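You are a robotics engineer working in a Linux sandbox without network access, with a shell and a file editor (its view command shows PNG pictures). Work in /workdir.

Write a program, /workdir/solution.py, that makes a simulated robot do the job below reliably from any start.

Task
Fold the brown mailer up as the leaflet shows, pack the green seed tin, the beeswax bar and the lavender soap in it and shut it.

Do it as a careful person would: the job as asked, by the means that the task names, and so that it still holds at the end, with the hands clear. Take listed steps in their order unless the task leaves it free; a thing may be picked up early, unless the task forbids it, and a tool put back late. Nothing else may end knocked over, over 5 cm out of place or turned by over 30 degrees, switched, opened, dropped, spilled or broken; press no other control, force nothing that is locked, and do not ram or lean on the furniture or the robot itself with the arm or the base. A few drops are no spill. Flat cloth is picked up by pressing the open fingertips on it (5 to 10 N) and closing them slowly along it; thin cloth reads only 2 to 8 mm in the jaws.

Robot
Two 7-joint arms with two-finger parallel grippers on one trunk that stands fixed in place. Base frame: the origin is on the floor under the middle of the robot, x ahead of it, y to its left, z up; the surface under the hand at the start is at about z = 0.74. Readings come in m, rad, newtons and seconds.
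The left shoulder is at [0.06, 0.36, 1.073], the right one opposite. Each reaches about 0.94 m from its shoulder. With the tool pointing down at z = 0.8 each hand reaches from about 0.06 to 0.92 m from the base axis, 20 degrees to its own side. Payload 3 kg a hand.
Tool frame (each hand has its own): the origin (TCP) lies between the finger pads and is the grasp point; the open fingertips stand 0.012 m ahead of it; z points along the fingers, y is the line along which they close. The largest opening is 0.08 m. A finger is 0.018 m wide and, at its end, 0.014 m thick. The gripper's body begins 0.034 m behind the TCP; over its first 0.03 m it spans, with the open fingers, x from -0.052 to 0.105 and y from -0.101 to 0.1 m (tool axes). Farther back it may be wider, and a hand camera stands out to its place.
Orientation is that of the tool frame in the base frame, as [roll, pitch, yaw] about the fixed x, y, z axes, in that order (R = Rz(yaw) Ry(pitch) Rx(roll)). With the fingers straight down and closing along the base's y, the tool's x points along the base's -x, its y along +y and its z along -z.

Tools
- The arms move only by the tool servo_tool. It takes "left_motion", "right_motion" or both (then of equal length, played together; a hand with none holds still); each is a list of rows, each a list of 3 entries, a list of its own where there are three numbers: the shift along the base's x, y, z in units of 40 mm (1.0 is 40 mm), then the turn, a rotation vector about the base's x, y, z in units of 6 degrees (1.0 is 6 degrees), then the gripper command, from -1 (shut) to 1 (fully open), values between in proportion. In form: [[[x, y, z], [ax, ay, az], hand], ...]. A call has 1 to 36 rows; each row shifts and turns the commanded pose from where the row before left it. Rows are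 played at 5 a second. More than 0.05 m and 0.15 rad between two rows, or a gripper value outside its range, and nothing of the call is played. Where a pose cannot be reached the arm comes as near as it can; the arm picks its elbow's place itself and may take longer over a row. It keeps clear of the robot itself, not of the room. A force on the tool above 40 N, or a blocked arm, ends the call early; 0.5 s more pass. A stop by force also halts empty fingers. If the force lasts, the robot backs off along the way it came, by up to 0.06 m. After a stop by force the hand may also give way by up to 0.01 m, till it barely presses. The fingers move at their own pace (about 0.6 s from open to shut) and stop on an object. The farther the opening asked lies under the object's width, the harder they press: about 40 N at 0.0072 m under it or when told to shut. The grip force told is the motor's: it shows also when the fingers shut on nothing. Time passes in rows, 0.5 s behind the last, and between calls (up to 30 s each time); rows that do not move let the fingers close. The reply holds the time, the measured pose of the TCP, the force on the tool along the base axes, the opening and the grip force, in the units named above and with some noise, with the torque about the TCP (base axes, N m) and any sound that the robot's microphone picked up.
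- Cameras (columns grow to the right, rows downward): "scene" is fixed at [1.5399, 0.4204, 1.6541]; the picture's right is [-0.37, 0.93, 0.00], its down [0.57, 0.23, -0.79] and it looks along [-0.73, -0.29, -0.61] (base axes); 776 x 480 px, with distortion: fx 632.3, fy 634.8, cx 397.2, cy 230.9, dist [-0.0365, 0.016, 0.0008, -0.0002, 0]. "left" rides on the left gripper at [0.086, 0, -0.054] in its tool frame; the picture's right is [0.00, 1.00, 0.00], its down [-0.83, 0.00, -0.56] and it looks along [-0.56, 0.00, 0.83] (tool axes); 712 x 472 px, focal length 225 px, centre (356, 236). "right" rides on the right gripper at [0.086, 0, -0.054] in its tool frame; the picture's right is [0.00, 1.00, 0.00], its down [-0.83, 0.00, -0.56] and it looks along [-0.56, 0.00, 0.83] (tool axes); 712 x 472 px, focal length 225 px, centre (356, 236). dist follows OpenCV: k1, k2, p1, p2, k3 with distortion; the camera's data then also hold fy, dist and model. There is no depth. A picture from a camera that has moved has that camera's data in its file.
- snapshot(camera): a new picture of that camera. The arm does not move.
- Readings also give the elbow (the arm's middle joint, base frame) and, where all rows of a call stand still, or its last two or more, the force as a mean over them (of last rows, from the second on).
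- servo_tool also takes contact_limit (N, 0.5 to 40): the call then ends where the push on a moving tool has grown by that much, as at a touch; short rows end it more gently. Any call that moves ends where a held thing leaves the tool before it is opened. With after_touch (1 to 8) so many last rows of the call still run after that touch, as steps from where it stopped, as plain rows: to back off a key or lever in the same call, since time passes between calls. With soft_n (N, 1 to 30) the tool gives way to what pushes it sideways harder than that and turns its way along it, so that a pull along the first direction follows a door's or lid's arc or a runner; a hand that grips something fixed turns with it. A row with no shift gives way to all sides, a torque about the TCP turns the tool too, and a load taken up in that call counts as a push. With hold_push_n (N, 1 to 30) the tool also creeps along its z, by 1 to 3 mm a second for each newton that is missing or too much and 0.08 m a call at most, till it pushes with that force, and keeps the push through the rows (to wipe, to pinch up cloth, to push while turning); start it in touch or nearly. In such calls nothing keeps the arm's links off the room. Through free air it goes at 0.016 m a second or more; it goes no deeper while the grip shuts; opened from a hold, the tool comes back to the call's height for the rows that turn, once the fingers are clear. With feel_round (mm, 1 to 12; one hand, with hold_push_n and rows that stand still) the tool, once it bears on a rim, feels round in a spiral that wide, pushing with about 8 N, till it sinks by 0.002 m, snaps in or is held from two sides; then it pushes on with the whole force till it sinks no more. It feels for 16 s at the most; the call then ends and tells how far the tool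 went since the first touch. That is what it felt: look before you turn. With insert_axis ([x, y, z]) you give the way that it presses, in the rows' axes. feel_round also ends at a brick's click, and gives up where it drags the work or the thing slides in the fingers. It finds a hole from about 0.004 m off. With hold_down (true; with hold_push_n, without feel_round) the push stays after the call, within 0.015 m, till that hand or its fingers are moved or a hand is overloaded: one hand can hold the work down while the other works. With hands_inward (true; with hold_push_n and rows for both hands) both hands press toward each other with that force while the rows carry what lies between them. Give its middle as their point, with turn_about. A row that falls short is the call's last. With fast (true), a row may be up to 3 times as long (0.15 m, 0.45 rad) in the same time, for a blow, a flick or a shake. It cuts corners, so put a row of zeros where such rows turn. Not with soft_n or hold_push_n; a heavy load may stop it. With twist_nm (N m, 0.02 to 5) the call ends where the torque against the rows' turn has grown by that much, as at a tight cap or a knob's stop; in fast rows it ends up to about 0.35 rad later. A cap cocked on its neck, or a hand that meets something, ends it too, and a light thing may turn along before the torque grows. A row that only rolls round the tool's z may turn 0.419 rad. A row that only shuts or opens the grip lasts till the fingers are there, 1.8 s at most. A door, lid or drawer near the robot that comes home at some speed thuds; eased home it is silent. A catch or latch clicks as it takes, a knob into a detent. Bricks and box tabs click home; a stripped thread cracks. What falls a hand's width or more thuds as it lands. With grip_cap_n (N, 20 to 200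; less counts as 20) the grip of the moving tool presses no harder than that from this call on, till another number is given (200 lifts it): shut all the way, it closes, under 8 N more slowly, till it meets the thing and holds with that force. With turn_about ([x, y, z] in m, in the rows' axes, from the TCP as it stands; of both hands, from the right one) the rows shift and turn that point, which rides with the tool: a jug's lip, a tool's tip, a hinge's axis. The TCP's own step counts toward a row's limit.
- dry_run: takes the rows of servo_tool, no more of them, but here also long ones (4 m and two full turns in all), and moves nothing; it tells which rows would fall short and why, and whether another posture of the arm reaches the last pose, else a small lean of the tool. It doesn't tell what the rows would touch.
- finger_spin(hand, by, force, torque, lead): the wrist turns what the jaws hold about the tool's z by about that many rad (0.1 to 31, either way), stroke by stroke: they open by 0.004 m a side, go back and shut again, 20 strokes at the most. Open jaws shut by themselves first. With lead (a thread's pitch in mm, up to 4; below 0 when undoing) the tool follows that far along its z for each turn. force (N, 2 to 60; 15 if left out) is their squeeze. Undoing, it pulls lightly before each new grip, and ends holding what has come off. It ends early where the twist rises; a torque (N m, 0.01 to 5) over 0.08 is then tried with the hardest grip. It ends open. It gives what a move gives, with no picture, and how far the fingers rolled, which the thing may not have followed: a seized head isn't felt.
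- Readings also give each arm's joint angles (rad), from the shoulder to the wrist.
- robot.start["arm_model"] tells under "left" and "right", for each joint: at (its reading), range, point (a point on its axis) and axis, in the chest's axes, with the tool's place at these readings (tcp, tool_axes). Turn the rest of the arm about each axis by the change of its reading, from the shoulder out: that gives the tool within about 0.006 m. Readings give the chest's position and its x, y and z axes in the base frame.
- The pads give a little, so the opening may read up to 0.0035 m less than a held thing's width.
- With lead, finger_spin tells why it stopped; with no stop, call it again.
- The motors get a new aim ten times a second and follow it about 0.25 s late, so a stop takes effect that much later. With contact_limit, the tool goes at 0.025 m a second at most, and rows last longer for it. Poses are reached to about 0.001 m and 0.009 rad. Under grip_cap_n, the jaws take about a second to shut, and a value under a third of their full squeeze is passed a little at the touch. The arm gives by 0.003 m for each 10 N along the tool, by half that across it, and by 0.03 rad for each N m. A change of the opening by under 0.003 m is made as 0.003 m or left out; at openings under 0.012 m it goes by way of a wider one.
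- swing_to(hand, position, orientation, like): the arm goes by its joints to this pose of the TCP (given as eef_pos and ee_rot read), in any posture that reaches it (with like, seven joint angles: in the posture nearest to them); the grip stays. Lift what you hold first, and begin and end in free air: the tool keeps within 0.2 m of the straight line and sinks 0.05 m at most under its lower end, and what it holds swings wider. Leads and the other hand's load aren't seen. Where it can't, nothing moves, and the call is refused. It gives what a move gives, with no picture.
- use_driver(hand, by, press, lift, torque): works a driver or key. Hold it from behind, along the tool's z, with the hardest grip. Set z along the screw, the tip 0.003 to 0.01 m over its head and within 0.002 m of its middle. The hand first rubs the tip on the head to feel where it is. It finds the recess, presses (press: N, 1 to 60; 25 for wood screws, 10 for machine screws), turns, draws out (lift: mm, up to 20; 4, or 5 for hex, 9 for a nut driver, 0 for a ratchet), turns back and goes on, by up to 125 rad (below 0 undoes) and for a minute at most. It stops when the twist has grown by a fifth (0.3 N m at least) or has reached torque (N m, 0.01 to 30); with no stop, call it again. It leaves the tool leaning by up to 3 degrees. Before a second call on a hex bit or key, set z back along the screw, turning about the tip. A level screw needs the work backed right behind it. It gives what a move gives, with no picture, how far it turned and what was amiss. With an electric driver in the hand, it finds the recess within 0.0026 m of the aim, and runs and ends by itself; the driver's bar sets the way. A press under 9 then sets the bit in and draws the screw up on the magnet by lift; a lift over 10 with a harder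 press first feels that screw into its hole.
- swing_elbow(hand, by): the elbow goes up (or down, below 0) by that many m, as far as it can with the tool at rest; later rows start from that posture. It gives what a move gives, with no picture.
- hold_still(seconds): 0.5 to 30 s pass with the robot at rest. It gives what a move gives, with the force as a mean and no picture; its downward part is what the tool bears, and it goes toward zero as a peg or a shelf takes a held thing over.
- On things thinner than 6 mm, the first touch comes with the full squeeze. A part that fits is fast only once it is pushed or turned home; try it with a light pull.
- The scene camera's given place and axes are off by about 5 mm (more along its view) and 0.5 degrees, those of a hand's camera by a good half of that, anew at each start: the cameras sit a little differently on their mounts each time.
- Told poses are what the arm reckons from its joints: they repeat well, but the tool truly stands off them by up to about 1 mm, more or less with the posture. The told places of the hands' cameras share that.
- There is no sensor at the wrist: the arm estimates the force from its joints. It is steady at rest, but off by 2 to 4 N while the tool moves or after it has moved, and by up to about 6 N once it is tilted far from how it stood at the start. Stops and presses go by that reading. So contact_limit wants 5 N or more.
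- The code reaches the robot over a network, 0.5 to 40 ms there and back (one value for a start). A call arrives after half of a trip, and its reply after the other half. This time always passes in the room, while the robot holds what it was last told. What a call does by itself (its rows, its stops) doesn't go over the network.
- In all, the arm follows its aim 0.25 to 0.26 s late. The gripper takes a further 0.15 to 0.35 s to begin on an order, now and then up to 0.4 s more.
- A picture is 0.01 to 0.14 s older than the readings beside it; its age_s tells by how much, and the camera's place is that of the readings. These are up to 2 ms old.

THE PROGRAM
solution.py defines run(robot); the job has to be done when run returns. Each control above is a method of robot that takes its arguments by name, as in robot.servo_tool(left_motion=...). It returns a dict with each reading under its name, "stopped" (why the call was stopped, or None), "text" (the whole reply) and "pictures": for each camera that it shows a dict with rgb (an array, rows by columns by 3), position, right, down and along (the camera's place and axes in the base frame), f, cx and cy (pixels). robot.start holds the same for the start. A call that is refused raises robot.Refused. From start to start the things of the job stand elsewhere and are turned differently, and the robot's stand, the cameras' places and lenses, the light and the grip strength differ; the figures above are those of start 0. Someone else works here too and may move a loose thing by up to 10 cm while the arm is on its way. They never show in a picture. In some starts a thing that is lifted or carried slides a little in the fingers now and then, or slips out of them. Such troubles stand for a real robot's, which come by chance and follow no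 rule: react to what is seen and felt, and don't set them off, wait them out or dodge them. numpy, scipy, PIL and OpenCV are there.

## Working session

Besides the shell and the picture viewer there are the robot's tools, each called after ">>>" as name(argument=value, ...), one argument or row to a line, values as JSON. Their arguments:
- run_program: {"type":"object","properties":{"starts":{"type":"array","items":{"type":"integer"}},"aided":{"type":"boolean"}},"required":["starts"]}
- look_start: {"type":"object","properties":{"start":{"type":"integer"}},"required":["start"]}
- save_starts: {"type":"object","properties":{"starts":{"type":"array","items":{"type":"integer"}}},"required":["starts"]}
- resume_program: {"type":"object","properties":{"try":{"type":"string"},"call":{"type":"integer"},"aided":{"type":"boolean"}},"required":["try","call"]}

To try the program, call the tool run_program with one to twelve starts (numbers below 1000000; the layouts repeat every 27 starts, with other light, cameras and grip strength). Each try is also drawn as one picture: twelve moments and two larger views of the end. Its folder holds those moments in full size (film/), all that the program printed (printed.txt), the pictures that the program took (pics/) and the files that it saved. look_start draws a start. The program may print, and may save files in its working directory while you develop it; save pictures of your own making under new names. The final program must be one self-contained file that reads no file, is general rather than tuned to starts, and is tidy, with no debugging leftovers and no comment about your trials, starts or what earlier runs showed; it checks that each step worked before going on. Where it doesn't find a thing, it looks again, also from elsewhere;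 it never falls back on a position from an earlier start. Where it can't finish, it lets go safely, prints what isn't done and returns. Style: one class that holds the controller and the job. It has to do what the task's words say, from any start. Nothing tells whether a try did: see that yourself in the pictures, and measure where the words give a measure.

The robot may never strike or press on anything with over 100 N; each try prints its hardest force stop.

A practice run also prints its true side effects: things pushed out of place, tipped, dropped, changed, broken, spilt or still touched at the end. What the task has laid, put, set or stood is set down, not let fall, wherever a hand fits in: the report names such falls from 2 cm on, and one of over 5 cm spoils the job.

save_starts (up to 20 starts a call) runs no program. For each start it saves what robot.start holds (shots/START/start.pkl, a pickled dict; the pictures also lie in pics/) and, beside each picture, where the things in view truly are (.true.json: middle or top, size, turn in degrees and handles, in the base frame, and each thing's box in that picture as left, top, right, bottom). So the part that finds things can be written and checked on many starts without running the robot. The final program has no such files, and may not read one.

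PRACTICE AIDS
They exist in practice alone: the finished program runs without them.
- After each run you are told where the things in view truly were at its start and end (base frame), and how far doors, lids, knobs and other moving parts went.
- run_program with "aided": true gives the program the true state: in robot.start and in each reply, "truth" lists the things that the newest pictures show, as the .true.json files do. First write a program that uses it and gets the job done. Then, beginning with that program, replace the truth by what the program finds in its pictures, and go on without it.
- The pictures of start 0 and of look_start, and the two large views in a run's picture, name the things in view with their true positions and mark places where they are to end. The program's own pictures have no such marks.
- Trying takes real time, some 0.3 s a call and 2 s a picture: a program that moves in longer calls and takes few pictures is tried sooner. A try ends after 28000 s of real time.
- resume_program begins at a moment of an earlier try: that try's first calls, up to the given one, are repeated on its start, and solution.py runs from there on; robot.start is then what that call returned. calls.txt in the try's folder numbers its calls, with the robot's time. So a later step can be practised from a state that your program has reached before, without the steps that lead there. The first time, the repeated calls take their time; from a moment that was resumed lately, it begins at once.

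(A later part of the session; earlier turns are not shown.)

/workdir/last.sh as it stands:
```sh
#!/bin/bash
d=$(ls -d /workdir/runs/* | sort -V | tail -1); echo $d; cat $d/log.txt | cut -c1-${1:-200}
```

View /workdir/runs/062_start14/film.png

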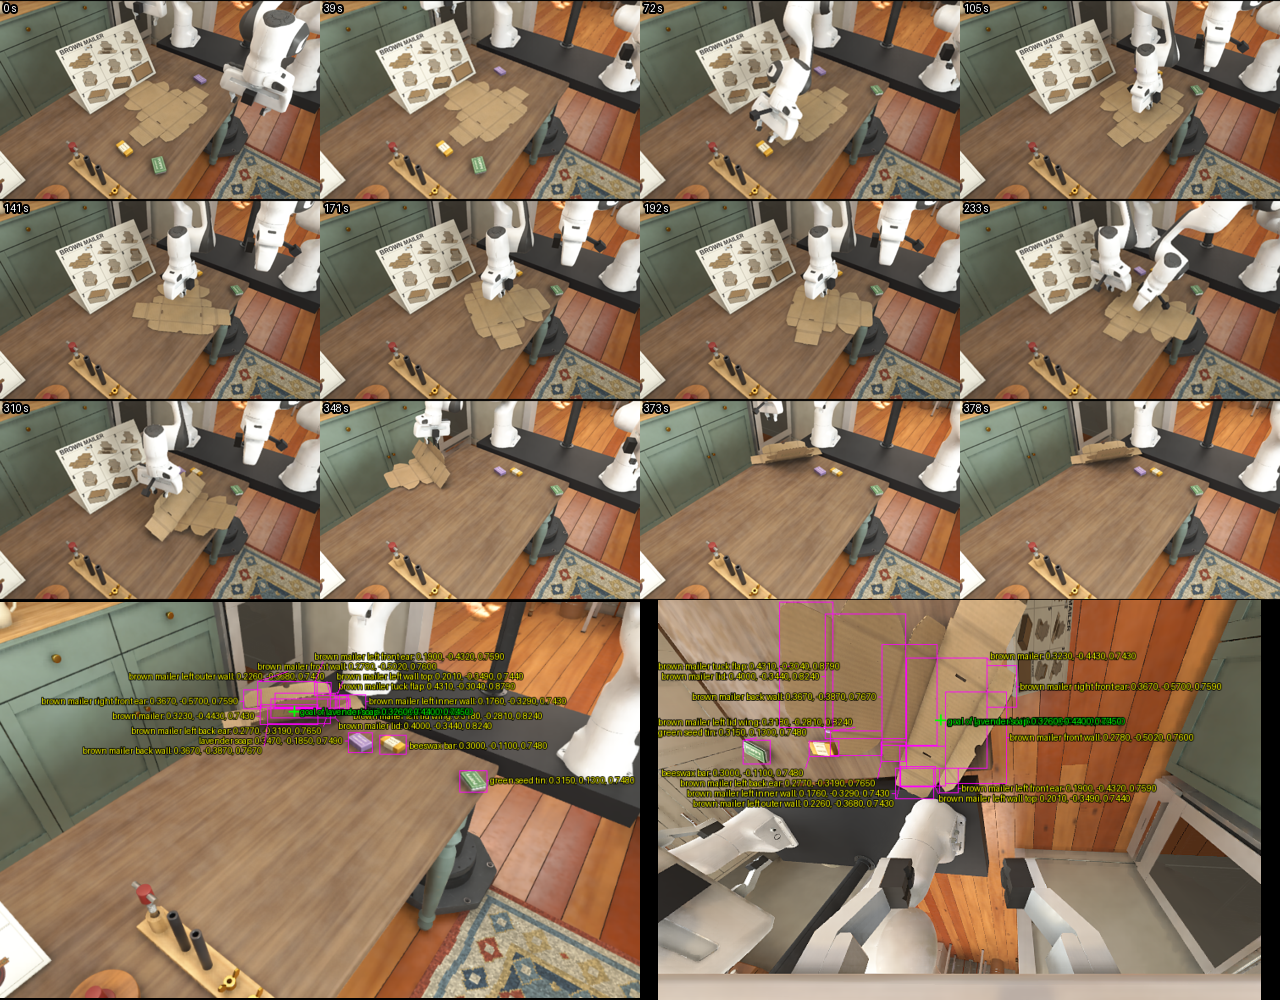

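```bash
cd /workdir && ./last.sh 400 | sed 's/  */ /g; s/\[ /[/g' | tail -n +151 | cut -c1-220 | head -120
```

```text
 179 261s travel:447<park:471<fold_front:1135 r [-73. -226.4 299.9] e F[-0.9 1. -1.7] g0.0 
 182 LOOK look:694<fold_front:1136 moved [0.6 2. 1.5]
-- raising the front wall: fw=78 x=570 y=-46 yaw=5 est [570.2 -46.4 4.8 77.6 0. 0. -0.2 0. 0.1 0. -0. 0. 0. 0. 0.1 0. -0. 0. 0.1]
== ok raising the front wall tries 1 real 74s
== step 4 creasing the back wall at call 182
 183 263s travel:447<pin:1100<crease_back:1146 l [-64.4 84.1 91.6] e F[-0.4 1.8 0. ] g0.0 
 186 LOOK look:694<pin:1101<crease_back:1146 moved [0. 0. 0.]
 187 265s pin:1102<crease_back:1146 l [-65.5 83.7 10.2] e[-0.5 -0.3 -0.8] F[0.4 1. -0.4] g0.0 
 188 267s press:408<pin:1103<crease_back:1146 l [-65.5 82.4 5.4] e[-0.5 -1.6 -5.6] F[-2.6 3.7 8.1] g0.0 
 189 268s press:408<pin:1105<crease_back:1146 l [-64.9 81.1 5.2] e[0.1 -2.9 -5.8] F[-3.4 7.3 17.6] g0.0 x=572 y=-48 
 190 272s travel:447<take_hold:965<crease_back:1147 r [60.3 -56.5 105.2] e F[-0.8 -0.4 1.4] g0.0 
 191 273s travel:456<take_hold:965<crease_back:1147 r [59.5 -56.4 105.8] e[-0.5 -0.1 0.5] F[-0.4 -0.3 1.3] g35.9 
 194 LOOK look:694<take_hold:966<crease_back:1147 moved [1.8 -1.6 0.1]
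 195 274s take_hold:967<crease_back:1147 r [59.4 -56.2 69.7] e[-0.6 0.1 -0.6] F[-1.8 0.6 1.9] g35.9 
 196 276s take_hold:968<crease_back:1147 r [60.1 -53.7 35. ] e[0.1 0.2 -0.4] F[-1.5 0.7 -0.1] g35.9 
 197 277s grip:400<take_hold:970<crease_back:1147 r [60.1 -54.2 35.3] e[0.1 -0.4 -0.1] F[-1.2 -1.2 -0.1] g2.5 fw=87 
 198 283s crease_back:1148 r [61.1 63. 137.8] e[1.1 -2.8 0. ] F[2.9 -4.8 1.5] g2.7 fw=6 bw=92 x=568 y=7 tilt=92 
 199 294s wait:403<crease_back:1150 l [-65.6 83. 5.4] e[1. -2.8 -5.6] F[-1.7 5.8 16.7] g0.0 | r [60.9 63.7 138.2] e[0.9 -2.1 0.4] F[3.4 -4.4 0.7] g2.7 
 200 297s crease_back:1151 r [60.3 -13.7 115.1] e[0.3 -0.2 0.7] F[2.1 1.8 1.6] g2.5 fw=43 bw=50 x=571 y=-30 tilt=50 
 201 298s lift_off:414<crease_back:1154 l [-67.3 84. 35.6] e[-1.2 -1.2 -7.1] F[1.5 -0.3 -1.2] g0.0 
 202 300s crease_back:1155 l [-65.1 299.4 90.5] e[-0.1 -0.6 0.5] F[-1.2 1. -0.2] g0.0 
 203 304s crease_back:1156 r [59.9 -53.6 35.7] e[-0.1 0.2 0.3] F[-1.5 1.2 1.6] g2.5 fw=86 bw=46 y=-47 tilt=0 
 204 305s grip:400<let_go:419<crease_back:1157 r [60. -53.5 35.9] e[-0. 0.4 0.5] F[-1.3 2.1 0.8] g39.5 y=-30 
 205 307s let_go:421<crease_back:1157 r [59.7 -57.4 85.2] e[-0.3 -0.1 -0.1] F[-0.9 0.6 1.4] g39.3 fw=59 y=-41 tilt=30 
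 206 310s travel:447<park:471<crease_back:1159 l [-40. 234.1 300.4] e F[-0.3 -0.2 -2.8] g0.0 
 207 313s travel:447<park:471<crease_back:1159 r [-79.9 -224.2 299.9] e F[-0. 2.2 0.2] g39.5 fw=38 bw=44 row=3 rwt=4 riw=4 x=569 y=-234 yaw=-110 tilt=59 
 210 LOOK look:694<crease_back:1160 moved [-3. -186. -114.9]
-- creasing the back wall: fw=38 bw=44 row=3 rwt=4 riw=4 x=569 y=-234 yaw=-110 tilt=59 est [569. -234. -110. 37.5 44. 0.6 -0.2 0. 0.6 3.1 4.5 4.1 0.3 0. 0.3 0.2 -0. 0. 0.3]
== ok creasing the back wall tries 1 real 108s
== step 5 standing both walls up at call 210
 211 316s travel:447<park:471<settle:999 r [235.8 22.2 330.5] e F[0.8 -1.8 -0.2] g39.5 fw=27 bw=47 row=0 rwt=1 riw=1 x=549 y=-413 tilt=75 heard: thud, thud 
 212 319s travel:447<take_hold:965<settle:1000 l [0.2 -68.5 106.8] e F[-1.8 -0. -1.7] g0.0 
 213 320s travel:456<take_hold:965<settle:1000 l [-0.4 -67.6 108.2] e[-0.4 0.3 0.9] F[-1.3 -0.9 -1. ] g35.9 
 216 LOOK look:694<take_hold:966<settle:1000 moved [-21. -178. 0.]
 217 323s take_hold:967<settle:1000<fold_walls:1173 l [-26. -74.4 78. ] e[-26. -6.4 5.7] F[-1.3 -2.2 -1.5] g35.9 x=546 tilt=77 
TROUBLE RuntimeError('the left hand fell short') move:384<go:388<work:392<take_hold:967<settle:1000<fold_walls:1173
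-- standing both walls up: fw=27 bw=47 x=546 y=-412 yaw=-110 tilt=77 est [548. -412. -110. 27.2 47.2 0.6 -0.2 0. 0.6 0.1 0.8 0.9 1.4 0. 0.3 0.2 -0. 0. 0.3]
 218 324s grip:400<let_go:419<recover:1470 l [-26.1 -74.1 78.2] e[-0. 0.2 0.2] F[-1.5 -1.3 -1.1] g52.1 
 219 326s let_go:421<recover:1470 l [-26.6 -84. 126.8] e[-0.5 0.6 -0.1] F[-0.2 -0.2 0.2] g52.1 
 220 327s recover:1471 l [-26.1 -84.2 176.5] e[-0. 0.5 -0.4] F[0.4 1.1 -0.9] g52.1 x=553 y=-414 tilt=73 
 223 LOOK look:694<recover:1472 moved [5. -2. 0.]
 224 329s travel:445<park:471<recover:1473 r [61.9 -23.8 349.1] e[0.6 0.7 -0.9] F[-0.5 -1.9 0.5] g39.5 x=548 tilt=77 
 225 331s travel:447<park:471<recover:1473 r [236.2 23.4 349.5] e F[-0.1 -1.6 -1.2] g39.5 x=537 y=-594 tilt=74 
 226 333s travel:456<park:471<recover:1473 r [236.6 20.7 300.1] e[-0.1 -1.6 0.1] F[-1.4 0. -0.3] g39.5 x=534 
 227 335s travel:447<park:471<recover:1473 l [-196.3 -135. 300.4] e F[-0. -0.2 -1.1] g52.1 
 230 LOOK look:694<recover:1474 moved [-20. -180. 0.]
 231 339s travel:447<park:471<settle:999 l [-894.5 -388.5 330.1] e F[-0. -0.9 0.2] g52.1 x=532 tilt=76 
 232 341s travel:445<take_hold:965<settle:1000 r [61.3 -21.8 450.7] e[0.6 -1.4 0.7] F[-0.5 -3.3 -2.3] g39.5 x=535 tilt=74 
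 233 346s travel:447<take_hold:965<settle:1000 r [0.2 -67.6 450. ] e F[-0.8 -0.4 0.6] g39.5 x=504 y=-517 tilt=77 
 234 348s travel:456<take_hold:965<settle:1000 r [-0.5 -67.9 106.9] e[-0.5 0. -0.4] F[0.2 -2.9 2.4] g36.5 fw=37 x=542 y=-531 tilt=47 
 237 LOOK look:694<take_hold:966<settle:1000 moved [9. 62. -1.]
 238 350s take_hold:967<settle:1000<fold_walls:1173 r [-0.2 -68.7 72.3] e[-0.2 -0.8 0.1] F[0.3 -0.1 0.3] g36.5 fw=58 x=564 y=-475 yaw=-112 tilt=24 
 239 352s take_hold:968<settle:1000<fold_walls:1173 r [-0.3 -61. 38.3] e[-0.3 -0.4 0.3] F[-1.3 -0.5 1.8] g36.5 fw=76 bw=45 x=576 y=-480 tilt=4 
 240 353s grip:400<take_hold:970<settle:1000 r [-0.3 -61.1 38.4] e[-0.3 -0.4 0.4] F[-1.5 -0.5 1.9] g2.7 x=562 y=-474 tilt=2 
 241 360s settle:1004<fold_walls:1173 r [88.4 -209.8 42.5] e[3.5 6.7 4.5] F[9.9 20.4 10. ] g12.9 low=3 x=314 y=-458 yaw=-42 
 242 362s grip:400<let_go:419<settle:1008 r [6.1 -64.7 42.6] e[6.1 -4.1 4.6] F[-2.4 -2. 0.6] g30.4 fw=56 low=1 x=320 y=-448 yaw=-39 tilt=4 
 243 364s let_go:421<settle:1008<fold_walls:1173 r [-0.2 -70.2 87.2] e[-0.2 0.9 0.3] F[-1.6 1.1 -0.7] g30.2 fw=41 x=323 y=-444 tilt=2 
 244 368s travel:447<park:471<settle:1009 l [-99.3 215.9 299.8] e F[1.5 0.9 -0.1] g52.1 
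TROUBLE RuntimeError('no free way for the right hand') travel:458<park:471<settle:1009<fold_walls:1173
-- standing both walls up: fw=41 bw=45 x=323 y=-443 yaw=-38 tilt=2 est [320. -474. -10. 36.6 47. 0.3 -0.2 0. 0.6 0.1 0.8 0.9 1.4 0. 0.3 0.2 -0. 0. 0.3]
 245 369s grip:400<let_go:419<recover:1470 r [-0.2 -70.2 87. ] e[-0.1 -0. 0. ] F[-0.9 0.5 0.7] g46.4 
 246 371s let_go:421<recover:1470 r [-0.1 -81.3 136.4] e[-0. -0.6 0.5] F[-0.5 0.4 -1.9] g46.4 
 247 373s recover:1471 r [-0.5 -81. 186.5] e[-0.4 -0.3 0.6] F[-3.5 -2.8 -0.7] g46.4 
 250 LOOK look:694<recover:1472 moved [3. 31. -28.]
 251 374s travel:445<park:471<recover:1473 r [54.7 -98.2 350.3] e[0.2 -0.6 0.3] F[-2.1 0.9 -0.9] g46.4 
252 REFUSED swing_to it found no way there; nothing moved travel:447<park:471<recover:1473
 253 376s travel:445<park:471<recover:1473 r [54.7 -97.8 259.5] e[0.1 -0.3 -0.5] F[-2.2 -0.8 1. ] g46.4 
254 REFUSED swing_to it found no way there; nothing moved travel:447<park:471<recover:1473
255 REFUSED swing_to it found no way there; nothing moved travel:447<park:471<recover:1473
 258 LOOK look:694<recover:1472 moved [0. 0. 0.]
 259 377s travel:445<park:471<recover:1473 r [54.8 -98.6 351.4] e[0.1 -0.7 1.4] F[-1.6 0.8 0.9] g46.4 
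260 REFUSED swing_to it found no way there; nothing moved travel:447<park:471<recover:1473
 263 LOOK look:694<recover:1472 moved [0. 0. 0.]
264 REFUSED swing_to it found no way there; nothing moved travel:447<park:471<recover:1473
== FAILED standing both walls up tries 3 real 122s
```

```bash
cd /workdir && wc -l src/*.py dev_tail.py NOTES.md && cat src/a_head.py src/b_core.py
```

```text
  139 src/a_head.py
  333 src/b_core.py
  217 src/c_see.py
   22 src/d_track.py
  170 src/e_goods.py
  558 src/f_fold.py
   64 src/g_main.py
  121 dev_tail.py
   55 NOTES.md
 1679 total
"""Fold a roll-end mailer from its flat blank, pack three goods in it and shut it.

Lengths are in mm and angles in degrees. World points use the base's x and y, with z counted from the
table. Mailer points lie about the middle of its floor: x along the creases of the front and back
walls, y toward the lid. A pose is the place of the fingertips, the tool's axes and, if given, the
opening of the jaws.
"""
import itertools
from functools import partial

import cv2
import numpy as np
from scipy.optimize import least_squares
from scipy.spatial.transform import Rotation

HANDS = ("left", "right")
OTHER = {"left": "right", "right": "left"}
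SIDE = {"left": 1, "right": -1}
TABLE = 740.0
TIP = 12.6
UP = np.array([0.0, 0.0, 1.0])

# The arms: modified Denavit-Hartenberg rows, the sense of each reading, and where they stand.
LINKS = ((0, 0, 0), (0, 0, -90), (0, 316, 90), (82.5, 0, 90), (-82.5, 384, -90), (0, 0, 90), (88, 0, 90))
SENSE = {"left": np.array([-1, 1, -1, -1, -1, -1, -1]), "right": np.array([1, 1, 1, -1, 1, -1, 1])}
SHOULDER = {"left": np.array([60, 360, 1073 - TABLE]), "right": np.array([60, -360, 1073 - TABLE])}
WRIST = 207 + TIP
ARM = 17  # of an arm's spheres, so many cover its links and the rest its hand

# The leaflet's width, depth and height, and the height reckoned for anything else in the way.
LEAFLET = (420, 153, 265)
CLUTTER = 130

# Length, width and height of the goods, and which chroma differs from the table's, by how much.
GOODS = {
    "green seed tin": ((61, 43, 17), 0, -0.24),
    "lavender soap": ((62, 40, 18), 1, -0.27),
    "beeswax bar": ((66, 34, 17), 1, 0.27),
}

# In the order of packing: the side of the mailer, and the x at which each is let go and comes to rest.
PLACES = {"lavender soap": (-1, -30, -47.5), "green seed tin": (1, 30, 46), "beeswax bar": (0, -1.5, -1.5)}

# The point about which the flat blank needs least room to turn.
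PIVOT = np.array([0.0, 37.0, 3.0])

# Outlines that have to stay clear: with all flaps out, with the side flaps out, and of the finished box.
BOX = [(x, y, z) for x in (-96, 0, 96) for y, z in ((-55, 0), (55, 0), (125, 200))]
FLAPS = BOX + [(x, y, 0) for x in (-217, -150, 150, 217) for y in (-50, 0, 50)]
BLANK = FLAPS + [(x, y, 0) for x in (-135, -70, 0, 70, 135) for y in (-109, 120, 190, 260)]

# The orthophoto of the table: its cell size and the world place of every cell.
CELL = 4.0
GRID = np.stack(np.meshgrid(np.arange(100, 1150, CELL), np.arange(-650, 850, CELL), indexing="ij"), -1)
PLANE = np.dstack([GRID, np.zeros(GRID.shape[:2])])


def sin(degrees):
    return np.sin(np.radians(degrees))


def cos(degrees):
    return np.cos(np.radians(degrees))


def wrap(degrees):
    return (degrees + 180) % 360 - 180


def bearing(vector):
    return np.degrees(np.arctan2(vector[1], vector[0]))


def turn(x=0.0, y=0.0, z=0.0):
    """The matrix of a rotation vector."""
    return cv2.Rodrigues(np.radians([x, y, z], dtype=float))[0]


def turn_between(start, end):
    """The rotation vector that takes one set of axes to another."""
    return Rotation.from_matrix(end @ start.T).as_rotvec(degrees=True)


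def down(camera, lean_y=0.0, lean_x=0.0):
    """Tool axes with the fingers down, the camera toward a bearing and the wrist leaning to +y and +x."""
    c, s = cos(camera), sin(camera)
    return turn(y=lean_x) @ turn(x=-lean_y) @ np.array([[c, s, 0], [s, -c, 0], [0, 0, -1.0]])


def raised(pose, height):
    return (pose[0] + height * UP, *pose[1:])


def rim_points(outline, spacing):
    """Points along an outline in the middle of the card, the way it runs there and the edge that each is on."""
    corners = np.c_[outline, np.full(len(outline), 1.5)]
    points, ways, edges = [], [], []
    for edge, (start, end) in enumerate(zip(corners, np.roll(corners, -1, 0))):
        length = np.linalg.norm(end - start)
        count = int(length / spacing) + 1
        points += [start + (end - start) * (i + 0.5) / count for i in range(count)]
        ways += [(end - start) / length] * count
        edges += [edge] * count
    return np.array(points), np.array(ways), np.array(edges)


def cut_panels():
    """The blank's panels, parents first: name -> (parent, point on the crease, way out of it, outline)."""
    def across(half):
        return half + [(-x, y) for x, y in half[::-1]]

    def along(half):
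        return half + [(x, -y) for x, y in half[::-1]]

    panels = {
        "floor": (None, None, None, across([(93.3, -51.5), (93.3, 51.5)])),
        "front": ("floor", (0, -51.5), (0, -1), across([(90, -51.5), (90, -108.7)])),
        "back": ("floor", (0, 51.5), (0, 1), across([(90, 51.5), (90, 109.5)])),
        "lid": ("back", (0, 109.5), (0, 1), across([(82, 109.5), (82, 209.1)])),
        "tuck": ("lid", (0, 209.1), (0, 1), across([(81, 209.1), (81, 235), (74, 252), (58, 260.5)])),
    }
    ear = [(90, 54.2), (133, 54.2), (137, 58.2), (137, 90.8), (112, 104.9), (90, 106.5)]
    wing = [(82, 112.5), (90, 114), (98, 117), (106, 123), (114, 131), (123, 143), (130.5, 155), (130.5, 187), (82, 202)]
    for side in (1, -1):
        for name, parent, outline in (
                ("front ear", "front", [(x, -y) for x, y in ear]),
                ("back ear", "back", ear),
                ("outer", "floor", along([(93.3, 52.7), (151.3, 52.7)])),
                ("top", ("outer", side), along([(151.3, 48.5), (158.2, 48.5)])),
                ("inner", ("top", side), along([(158.2, 48.5), (214.6, 45.6)])),
                ("wing", "lid", wing)):
            outline = [(side * x, y) for x, y in outline]
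            panels[name, side] = (parent, (outline[0][0], 0), (side, 0), outline)
    return panels


PANELS = cut_panels()
CREASES = list(PANELS)[1:]


class MailerJob:
    def __init__(self, robot):
        self.robot = robot
        self.reply = robot.start
        self.limits = np.array(robot.start["arm_model"]["left"]["range"]).T
        self.aim = {hand: self.pose(hand) for hand in HANDS}
        self.gap = {hand: self.opening(hand) for hand in HANDS}
        self.mounts = {camera: np.zeros(6) for camera in ("scene",) + HANDS}
        self.wood = {camera: np.zeros(3) for camera in self.mounts}
        self.state = np.zeros(3 + len(CREASES))
        self.goods = {}
        self.packed = []
        self.held = self.work_place = None
        self.leaflet = self.support = self.bare = self.clutter = self.siding = None

    # ------------------------------------------------------------------ readings

    def pose(self, hand):
        axes = Rotation.from_euler("xyz", self.reply[hand + "_ee_rot"]).as_matrix()
        return np.array(self.reply[hand + "_eef_pos"]) * 1000 - TABLE * UP + TIP * axes[:, 2], axes

    def joints(self, hand):
        return np.array(self.reply[hand + "_joint angles"])

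    def opening(self, hand):
        return self.reply[hand + "_finger_gap"] * 1000

    @property
    def centre(self):
        return np.array([*self.state[:2], 0.0])

    @property
    def yaw(self):
        return self.state[2]

    def angle(self, crease):
        return self.state[3 + CREASES.index(crease)]

    def expect(self, angles):
        for crease, angle in angles.items():
            self.state[3 + CREASES.index(crease)] = angle

    def world(self, pose):
        """A pose given about the mailer, in the world."""
        spin = turn(z=self.yaw)
        return (self.centre + spin @ pose[0], spin @ pose[1], *pose[2:])

    def local(self, point):
        return (point - self.centre) @ turn(z=self.yaw)

    def footprint(self, shift=0):
        return self.stencil([panel[3] for panel in PANELS.values()], self.centre + shift, self.yaw)

    @staticmethod
    def folded(state):
        """For each panel, the turn and shift that take it from the flat blank to its place in the world."""
        places = {"floor": (turn(z=state[2]), np.array([*state[:2], 0.0]))}
        for crease, angle in zip(CREASES, state[3:]):
            parent, point, way, _ = PANELS[crease]
            spin, shift = places[parent]
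            fold, point = turn(way[1] * angle, -way[0] * angle), np.array([*point, 1.5])
            places[crease] = spin @ fold, shift + spin @ (point - fold @ point)
        return places

    def card_points(self):
        """World points along the rims of all panels."""
        return np.vstack([rim_points(PANELS[name][3], 18)[0] @ spin.T + shift
                          for name, (spin, shift) in self.folded(self.state).items()])

    # ------------------------------------------------------------------ the arms' shape

    @staticmethod
    def chain(hand, joints):
        """The frames of the seven links and of the fingertips."""
        frame = np.eye(4)
        frame[:3, 3] = SHOULDER[hand]
        frames = []
        for (a, d, twist), angle in zip(LINKS, SENSE[hand] * joints + (0, 0, 0, 0, 0, np.pi, 0)):
            c, s, ct, st = np.cos(angle), np.sin(angle), 1 - abs(twist) / 90, twist / 90
            frame = frame @ [[c, -s, 0, a], [s * ct, c * ct, -st, -st * d], [s * st, c * st, ct, ct * d], [0, 0, 0, 1]]
            frames.append(frame)
        return np.array(frames + [frame @ [[-1, 0, 0, 0], [0, -1, 0, 0], [0, 0, 1, WRIST], [0, 0, 0, 1]]])

    @staticmethod
    def hand_spheres(gap=0.0):
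        """Spheres (x, y, z, radius) about the fingertips that cover fingers, gripper, camera and wrist."""
        body = [(0, y, z, 22) for y in np.linspace(-80, 80, 7) for z in (-68, -100)]
        fingers = [(0, side * (gap / 2 + radius * 0.85), z, radius)
                   for side in (-1, 1) for z, radius in ((-8, 8), (-21, 10), (-36, 13))]
        camera = [(95, 0, -80, 21), (60, 0, -98, 12), (-42, -8, -62, 11), (-42, 8, -62, 11), (-42, 0, -82, 13)]
        return np.array(body + fingers + camera + [(0, 0, z, 45) for z in (-150, -190, -230, -265)])

    def hand_at(self, tip, axes, gap=0.0):
        balls = self.hand_spheres(gap)
        return np.c_[tip + balls[:, :3] @ axes.T, balls[:, 3]]

    def spheres(self, hand, joints, gap=0.0):
        """World spheres that cover a whole arm; the left arm is the right one's mirror image."""
        side = 1 if hand == "right" else -1
        frames = self.chain(hand, joints)
        links = {
            2: [(0, 0, z, 62) for z in (-220, -165, -110, -50)],
            3: [(0, 0, z, 62) for z in (-60, 0, 60)],
            4: [(0, 0, z, 60) for z in (-310, -260, -210)] + [(0, side * 78, z, 35) for z in (-200, -150, -100, -50)]
               + [(0, side * 75, 0, 52)],
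            5: [(0, 0, 0, 52), (45, 20, 0, 52)],
            7: self.hand_spheres(gap),
        }
        return np.vstack([np.c_[np.array(balls)[:, :3] @ frames[link, :3, :3].T + frames[link, :3, 3], np.array(balls)[:, 3]]
                          for link, balls in links.items()])

    def solve(self, hand, pose, joints, rounds=40):
        """Joints that reach a pose by least steps, as the robot's own controller takes them, and the miss."""
        for _ in range(rounds):
            frames = self.chain(hand, joints)
            tip = frames[7, :3, 3]
            error = np.r_[pose[0] - tip, 3.5 * turn_between(frames[7, :3, :3], pose[1])]
            miss = np.linalg.norm(error)
            if miss < 0.5:
                break
            axes = frames[:7, :3, 2] * SENSE[hand][:, None]
            rates = np.c_[np.cross(axes, tip - frames[:7, :3, 3]), 200 * axes].T
            step = rates.T @ np.linalg.solve(rates @ rates.T + 100 * np.eye(6), error * min(1, 80 / miss))
            joints = np.clip(joints + step, *self.limits)
        return joints, miss

    @staticmethod
    def spare_reach(hand, tips, axes):
        """How much farther from the shoulder the wrist could be with the fingertips at these places."""
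        wrist = tips - WRIST * axes[:, 2] - SHOULDER[hand]
        along = wrist @ axes[:, 2]
        across = np.linalg.norm(wrist - along[..., None] * axes[:, 2], axis=-1)
        return 719 - np.hypot(along, across - 88)

    def room(self, points, but=()):
        """How far world points are from the leaflet, the clutter and the loose goods."""
        room = np.maximum(self.at(self.clutter, points), points[..., 2] - CLUTTER)
        if self.leaflet:
            width, depth, height = LEAFLET
            x, y, z = np.moveaxis((points - self.leaflet[0]) @ turn(z=self.leaflet[1]), -1, 0)
            face = (z * depth - y * height) / np.hypot(depth, height)
            room = np.minimum(room, np.max([np.abs(x) - width / 2, face, z - height, y - depth - 50], 0))
        for name, (centre, yaw) in self.goods.items():
            if name not in (*but, *self.packed, self.held):
                beyond = np.abs((points - centre) @ turn(z=yaw)) - np.multiply(GOODS[name][0], (0.5, 0.5, 1))
                room = np.minimum(room, np.linalg.norm(beyond.clip(0), axis=-1))
        return room

    def hand_room(self, tips, axes, gap=0.0, but=()):
        """The room round a hand with its fingertips at each of these places."""
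        balls = self.hand_spheres(gap)
        return (self.room(np.asarray(tips)[..., None, :] + balls[:, :3] @ axes.T, but) - balls[:, 3]).min(-1)

    @staticmethod
    def apart(these, those):
        """For each of these spheres, its distance from the nearest of those."""
        return (np.linalg.norm(these[:, None, :3] - those[:, :3], axis=2) - those[:, 3]).min(1) - these[:, 3]

    def fixtures(self, hand):
        """Spheres over both shoulders' columns, the other shoulder and the mailer."""
        columns = [(*SHOULDER[side][:2], z, 70) for side in HANDS for z in (20, 100, 180)] + [(*SHOULDER[OTHER[hand]], 90)]
        card = self.card_points()
        return np.vstack([columns, np.c_[card, np.full(len(card), 4)]])

    def surroundings(self, hand):
        other = OTHER[hand]
        return np.vstack([self.spheres(other, self.joints(other), self.gap[other]), self.fixtures(hand)])

    def clearances(self, balls, around):
        """For each sphere of an arm beyond its shoulder, the distance from anything else."""
        return np.min([self.apart(balls, around), np.minimum(self.room(balls[:, :3]), balls[:, 2]) - balls[:, 3]], 0)[2:]

    @staticmethod
    def narrow(room):
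        return max(0, 50 - room) ** 2 / 10

    def follow(self, hand, joints, way, around):
        """What it costs to servo through poses from these joints, and the arm's spheres at each of them."""
        miss, free, inward, shapes = 0.0, np.inf, 0.0, []
        for pose in way:
            joints, error = self.solve(hand, pose, joints, 15)
            miss, free, inward = max(miss, error), min(free, np.abs(joints - self.limits).min()), max(inward, -joints[2])
            shapes.append(self.spheres(hand, joints, self.gap[hand]))
        room = min(self.clearances(balls[:ARM], around).min() for balls in shapes)
        return 30 * miss + max(0, 28 - 100 * free) ** 2 / 8 + 80 * inward ** 2 + self.narrow(room), np.array(shapes)

    def postures(self, hand, way, around):
        """Postures in which to begin a way, the plainest first: cost, joints and the spheres along the way."""
        heading = np.radians(bearing(way[0][0] - SHOULDER[hand])) * SENSE[hand][0]
        for wrist, swivel in itertools.product((0, 2, -2), (0, 0.7, -0.7, 1.4)):
            seed = np.array([heading - 0.8 * swivel, 0.3 + 0.4 * abs(swivel), swivel, 1.9, wrist, 0.9, 0])
            seed[6] = np.radians(bearing(way[0][1][:, 0] @ self.chain(hand, seed)[7, :3, :3])) * SENSE[hand][6]
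            seed[6] = np.clip((seed[6] - self.limits[:, 6].mean() + np.pi) % (2 * np.pi) - np.pi + self.limits[:, 6].mean(), *self.limits[:, 6])
            joints, _ = self.solve(hand, way[0], seed)
            cost, shapes = self.follow(hand, joints, way, around)
            cost += 8 * abs(swivel) + 3 * abs(wrist) + np.abs(joints - self.joints(hand)).max()
            yield cost, joints, shapes

    def effort(self, hand, way):
        """The cost of a way in its best posture, with the other arm out of the way."""
        return min(option[0] for option in self.postures(hand, way, self.fixtures(hand)))

    def posture(self, hand, way, partner=()):
        """The cost and the joints of the best posture for a way that leaves room for the other hand's coming one."""
        other = OTHER[hand]
        partners = list(self.postures(other, partner, self.fixtures(other))) if partner else []
        options = []
        for cost, joints, mine in self.postures(hand, way, self.fixtures(hand) if partner else self.surroundings(hand)):
            cost += min([more + self.narrow(min(self.apart(np.vstack(these[:, :ARM]), np.vstack(those)).min()
                                                for these, those in ((mine, theirs), (theirs, mine))))
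                         for more, _, theirs in partners], default=0)
            options.append((cost, joints))
            if cost < 8:
                break
        return min(options, key=lambda option: option[0])

    # ------------------------------------------------------------------ moving

    def move(self, left=(), right=(), step=30.0, sweep=7.0, **options):
        """Servo through world poses, both hands in time. Returns why the robot stopped early, if it did."""
        ways = {hand: way for hand, way in zip(HANDS, (left, right)) if len(way)}
        rows = {hand: [] for hand in ways}
        for index in range(max(map(len, ways.values()))):
            legs = {}
            for hand, way in ways.items():
                (was, were), (tip, axes, *gap) = self.aim[hand], way[min(index, len(way) - 1)]
                legs[hand] = tip - was - TIP * (axes - were)[:, 2], turn_between(were, axes)
                self.aim[hand], self.gap[hand] = (np.array(tip, float), axes), gap[0] if gap else self.gap[hand]
            size = max(max(np.linalg.norm(shift) / step, np.linalg.norm(spin) / sweep) for shift, spin in legs.values())
            count = int(size + 0.999) or 1
            for hand, (shift, spin) in legs.items():
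                rows[hand] += [[(shift / count / 40).tolist(), (spin / count / 6).tolist(), min(self.gap[hand] / 40 - 1, 1)]] * count
        for first in range(0, max(map(len, rows.values())), 36):
            self.reply = self.robot.servo_tool(**{hand + "_motion": rows[hand][first:first + 36] for hand in rows}, **options)
            stop = self.reply["stopped"]
            if stop:
                for hand in ways:
                    self.aim[hand] = self.pose(hand)
                if "as much as was asked" in stop or "left the tool" in stop:
                    return stop
                raise RuntimeError(stop)
        for hand in ways:
            if "hold_push_n" not in options and np.linalg.norm(self.pose(hand)[0] - self.aim[hand][0]) > 16:
                raise RuntimeError(f"the {hand} hand fell short")
        return None

    def go(self, hand, *way, **options):
        return self.move(**{hand: way}, **options)

    def work(self, hand, *way, **options):
        """Servo through poses given about the mailer."""
        return self.go(hand, *map(self.world, way), **options)

    def shift(self, hand, by=(0, 0, 0), back=0.0, **options):
        """Move a hand by a world vector and back along its fingers."""
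        tip, axes = self.aim[hand]
        return self.go(hand, (tip + by - back * axes[:, 2], axes), **options)

    def grip(self, hand, gap, force=200):
        self.go(hand, (*self.aim[hand], gap), grip_cap_n=force)

    def wait(self, seconds):
        self.reply = self.robot.hold_still(seconds=seconds)

    def press(self, hand, force, *way):
        """Press along the fingers, through any poses about the mailer, and keep pressing afterwards."""
        way = [self.world(pose) for pose in way] or [self.aim[hand]]
        self.go(hand, *way, *[way[-1]] * 3, step=8, sweep=3, hold_push_n=force, hold_down=True)
        if self.pose(hand)[0][2] > 11:
            raise RuntimeError(f"the {hand} hand is not pressing on flat card")

    def lift_off(self, hand, height=20):
        self.aim[hand] = self.pose(hand)
        self.shift(hand, height * UP, back=8, step=12)
        self.aim[hand] = self.pose(hand)

    def let_go(self, hand, gap=30):
        """Open, and draw back slowly so that the card is not taken along."""
        self.grip(hand, gap)
        tip, axes = self.aim[hand]
        self.go(hand, *[(tip - back * axes[:, 2], axes) for back in (3, 6, 10, 15, 20, 26, 36, 50)])

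    def travel(self, hand, *way, partner=()):
        """Swing to the first of these world poses, in the posture that suits them all, and as high as is needed."""
        around = self.surroundings(hand)
        goal = self.posture(hand, way, partner)[1]

        def room_at(joints):
            return self.clearances(self.spheres(hand, joints, self.gap[hand]), around).min()

        routes = []
        for heights in ((0, 0), (150, 0), (150, 150), (260, 0), (0, 260), (260, 260), (350, 350), (450, 450)):
            ends = [(tip + max(0, height - tip[2]) * UP, axes) for (tip, axes, *_), height in zip((self.aim[hand], way[0]), heights)]
            (start, miss), (end, other_miss) = (self.solve(hand, *pair) for pair in zip(ends, (self.joints(hand), goal)))
            path = [np.linspace(self.joints(hand), start, 4)[2:] if heights[0] else [], np.linspace(start, end, 14)[1:-1],
                    np.linspace(end, goal, 4)[:2] if heights[1] else []]
            room = min(map(room_at, itertools.chain(*path)))
            routes.append((min(room, 25) - 5 * max(miss + other_miss - 1, 0), ends, end))
            if routes[-1][0] >= 25:
                break
        for room, (start, (tip, axes)), joints in sorted(routes, key=lambda route: -route[0]):
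            if room < min(0, room_at(self.joints(hand))):
                break
            if np.linalg.norm(start[0] - self.aim[hand][0]) > 1:
                self.go(hand, start, step=40)
            try:
                self.reply = self.robot.swing_to(
                    hand=hand, position=((tip - TIP * axes[:, 2] + TABLE * UP) / 1000).tolist(),
                    orientation=Rotation.from_matrix(axes).as_euler("xyz").tolist(), like=joints.tolist())
            except self.robot.Refused:
                continue
            self.aim[hand] = self.pose(hand)
            if self.reply["stopped"]:
                raise RuntimeError(self.reply["stopped"])
            if np.linalg.norm(tip - way[0][0]) > 1 or way[0][2:] not in ((), (self.gap[hand],)):
                self.go(hand, way[0], step=40)
            return
        raise RuntimeError(f"no free way for the {hand} hand")

    def come(self, hand, *way, partner=()):
        """Travel to the first of these poses about the mailer."""
        self.travel(hand, *map(self.world, way), partner=[self.world(pose) for pose in partner])

    def park(self, *hands, wide=False):
        """Take hands up and aside, the higher one first: with their cameras on the mailer, or out of the other's way."""
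        for hand in sorted(hands, key=lambda hand: -self.aim[hand][0][2]):
            side = SIDE[hand]
            y = side * max(side * self.centre[1] + 230, 380 if wide else -np.inf)
            tip = np.array([min(self.centre[0] - 60, 520), y, 330 if wide else 300])
            if np.linalg.norm(tip - self.aim[hand][0]) > 40 or self.aim[hand][1][2, 2] > -0.99:
                self.travel(hand, (tip, down(110 * side)))
```

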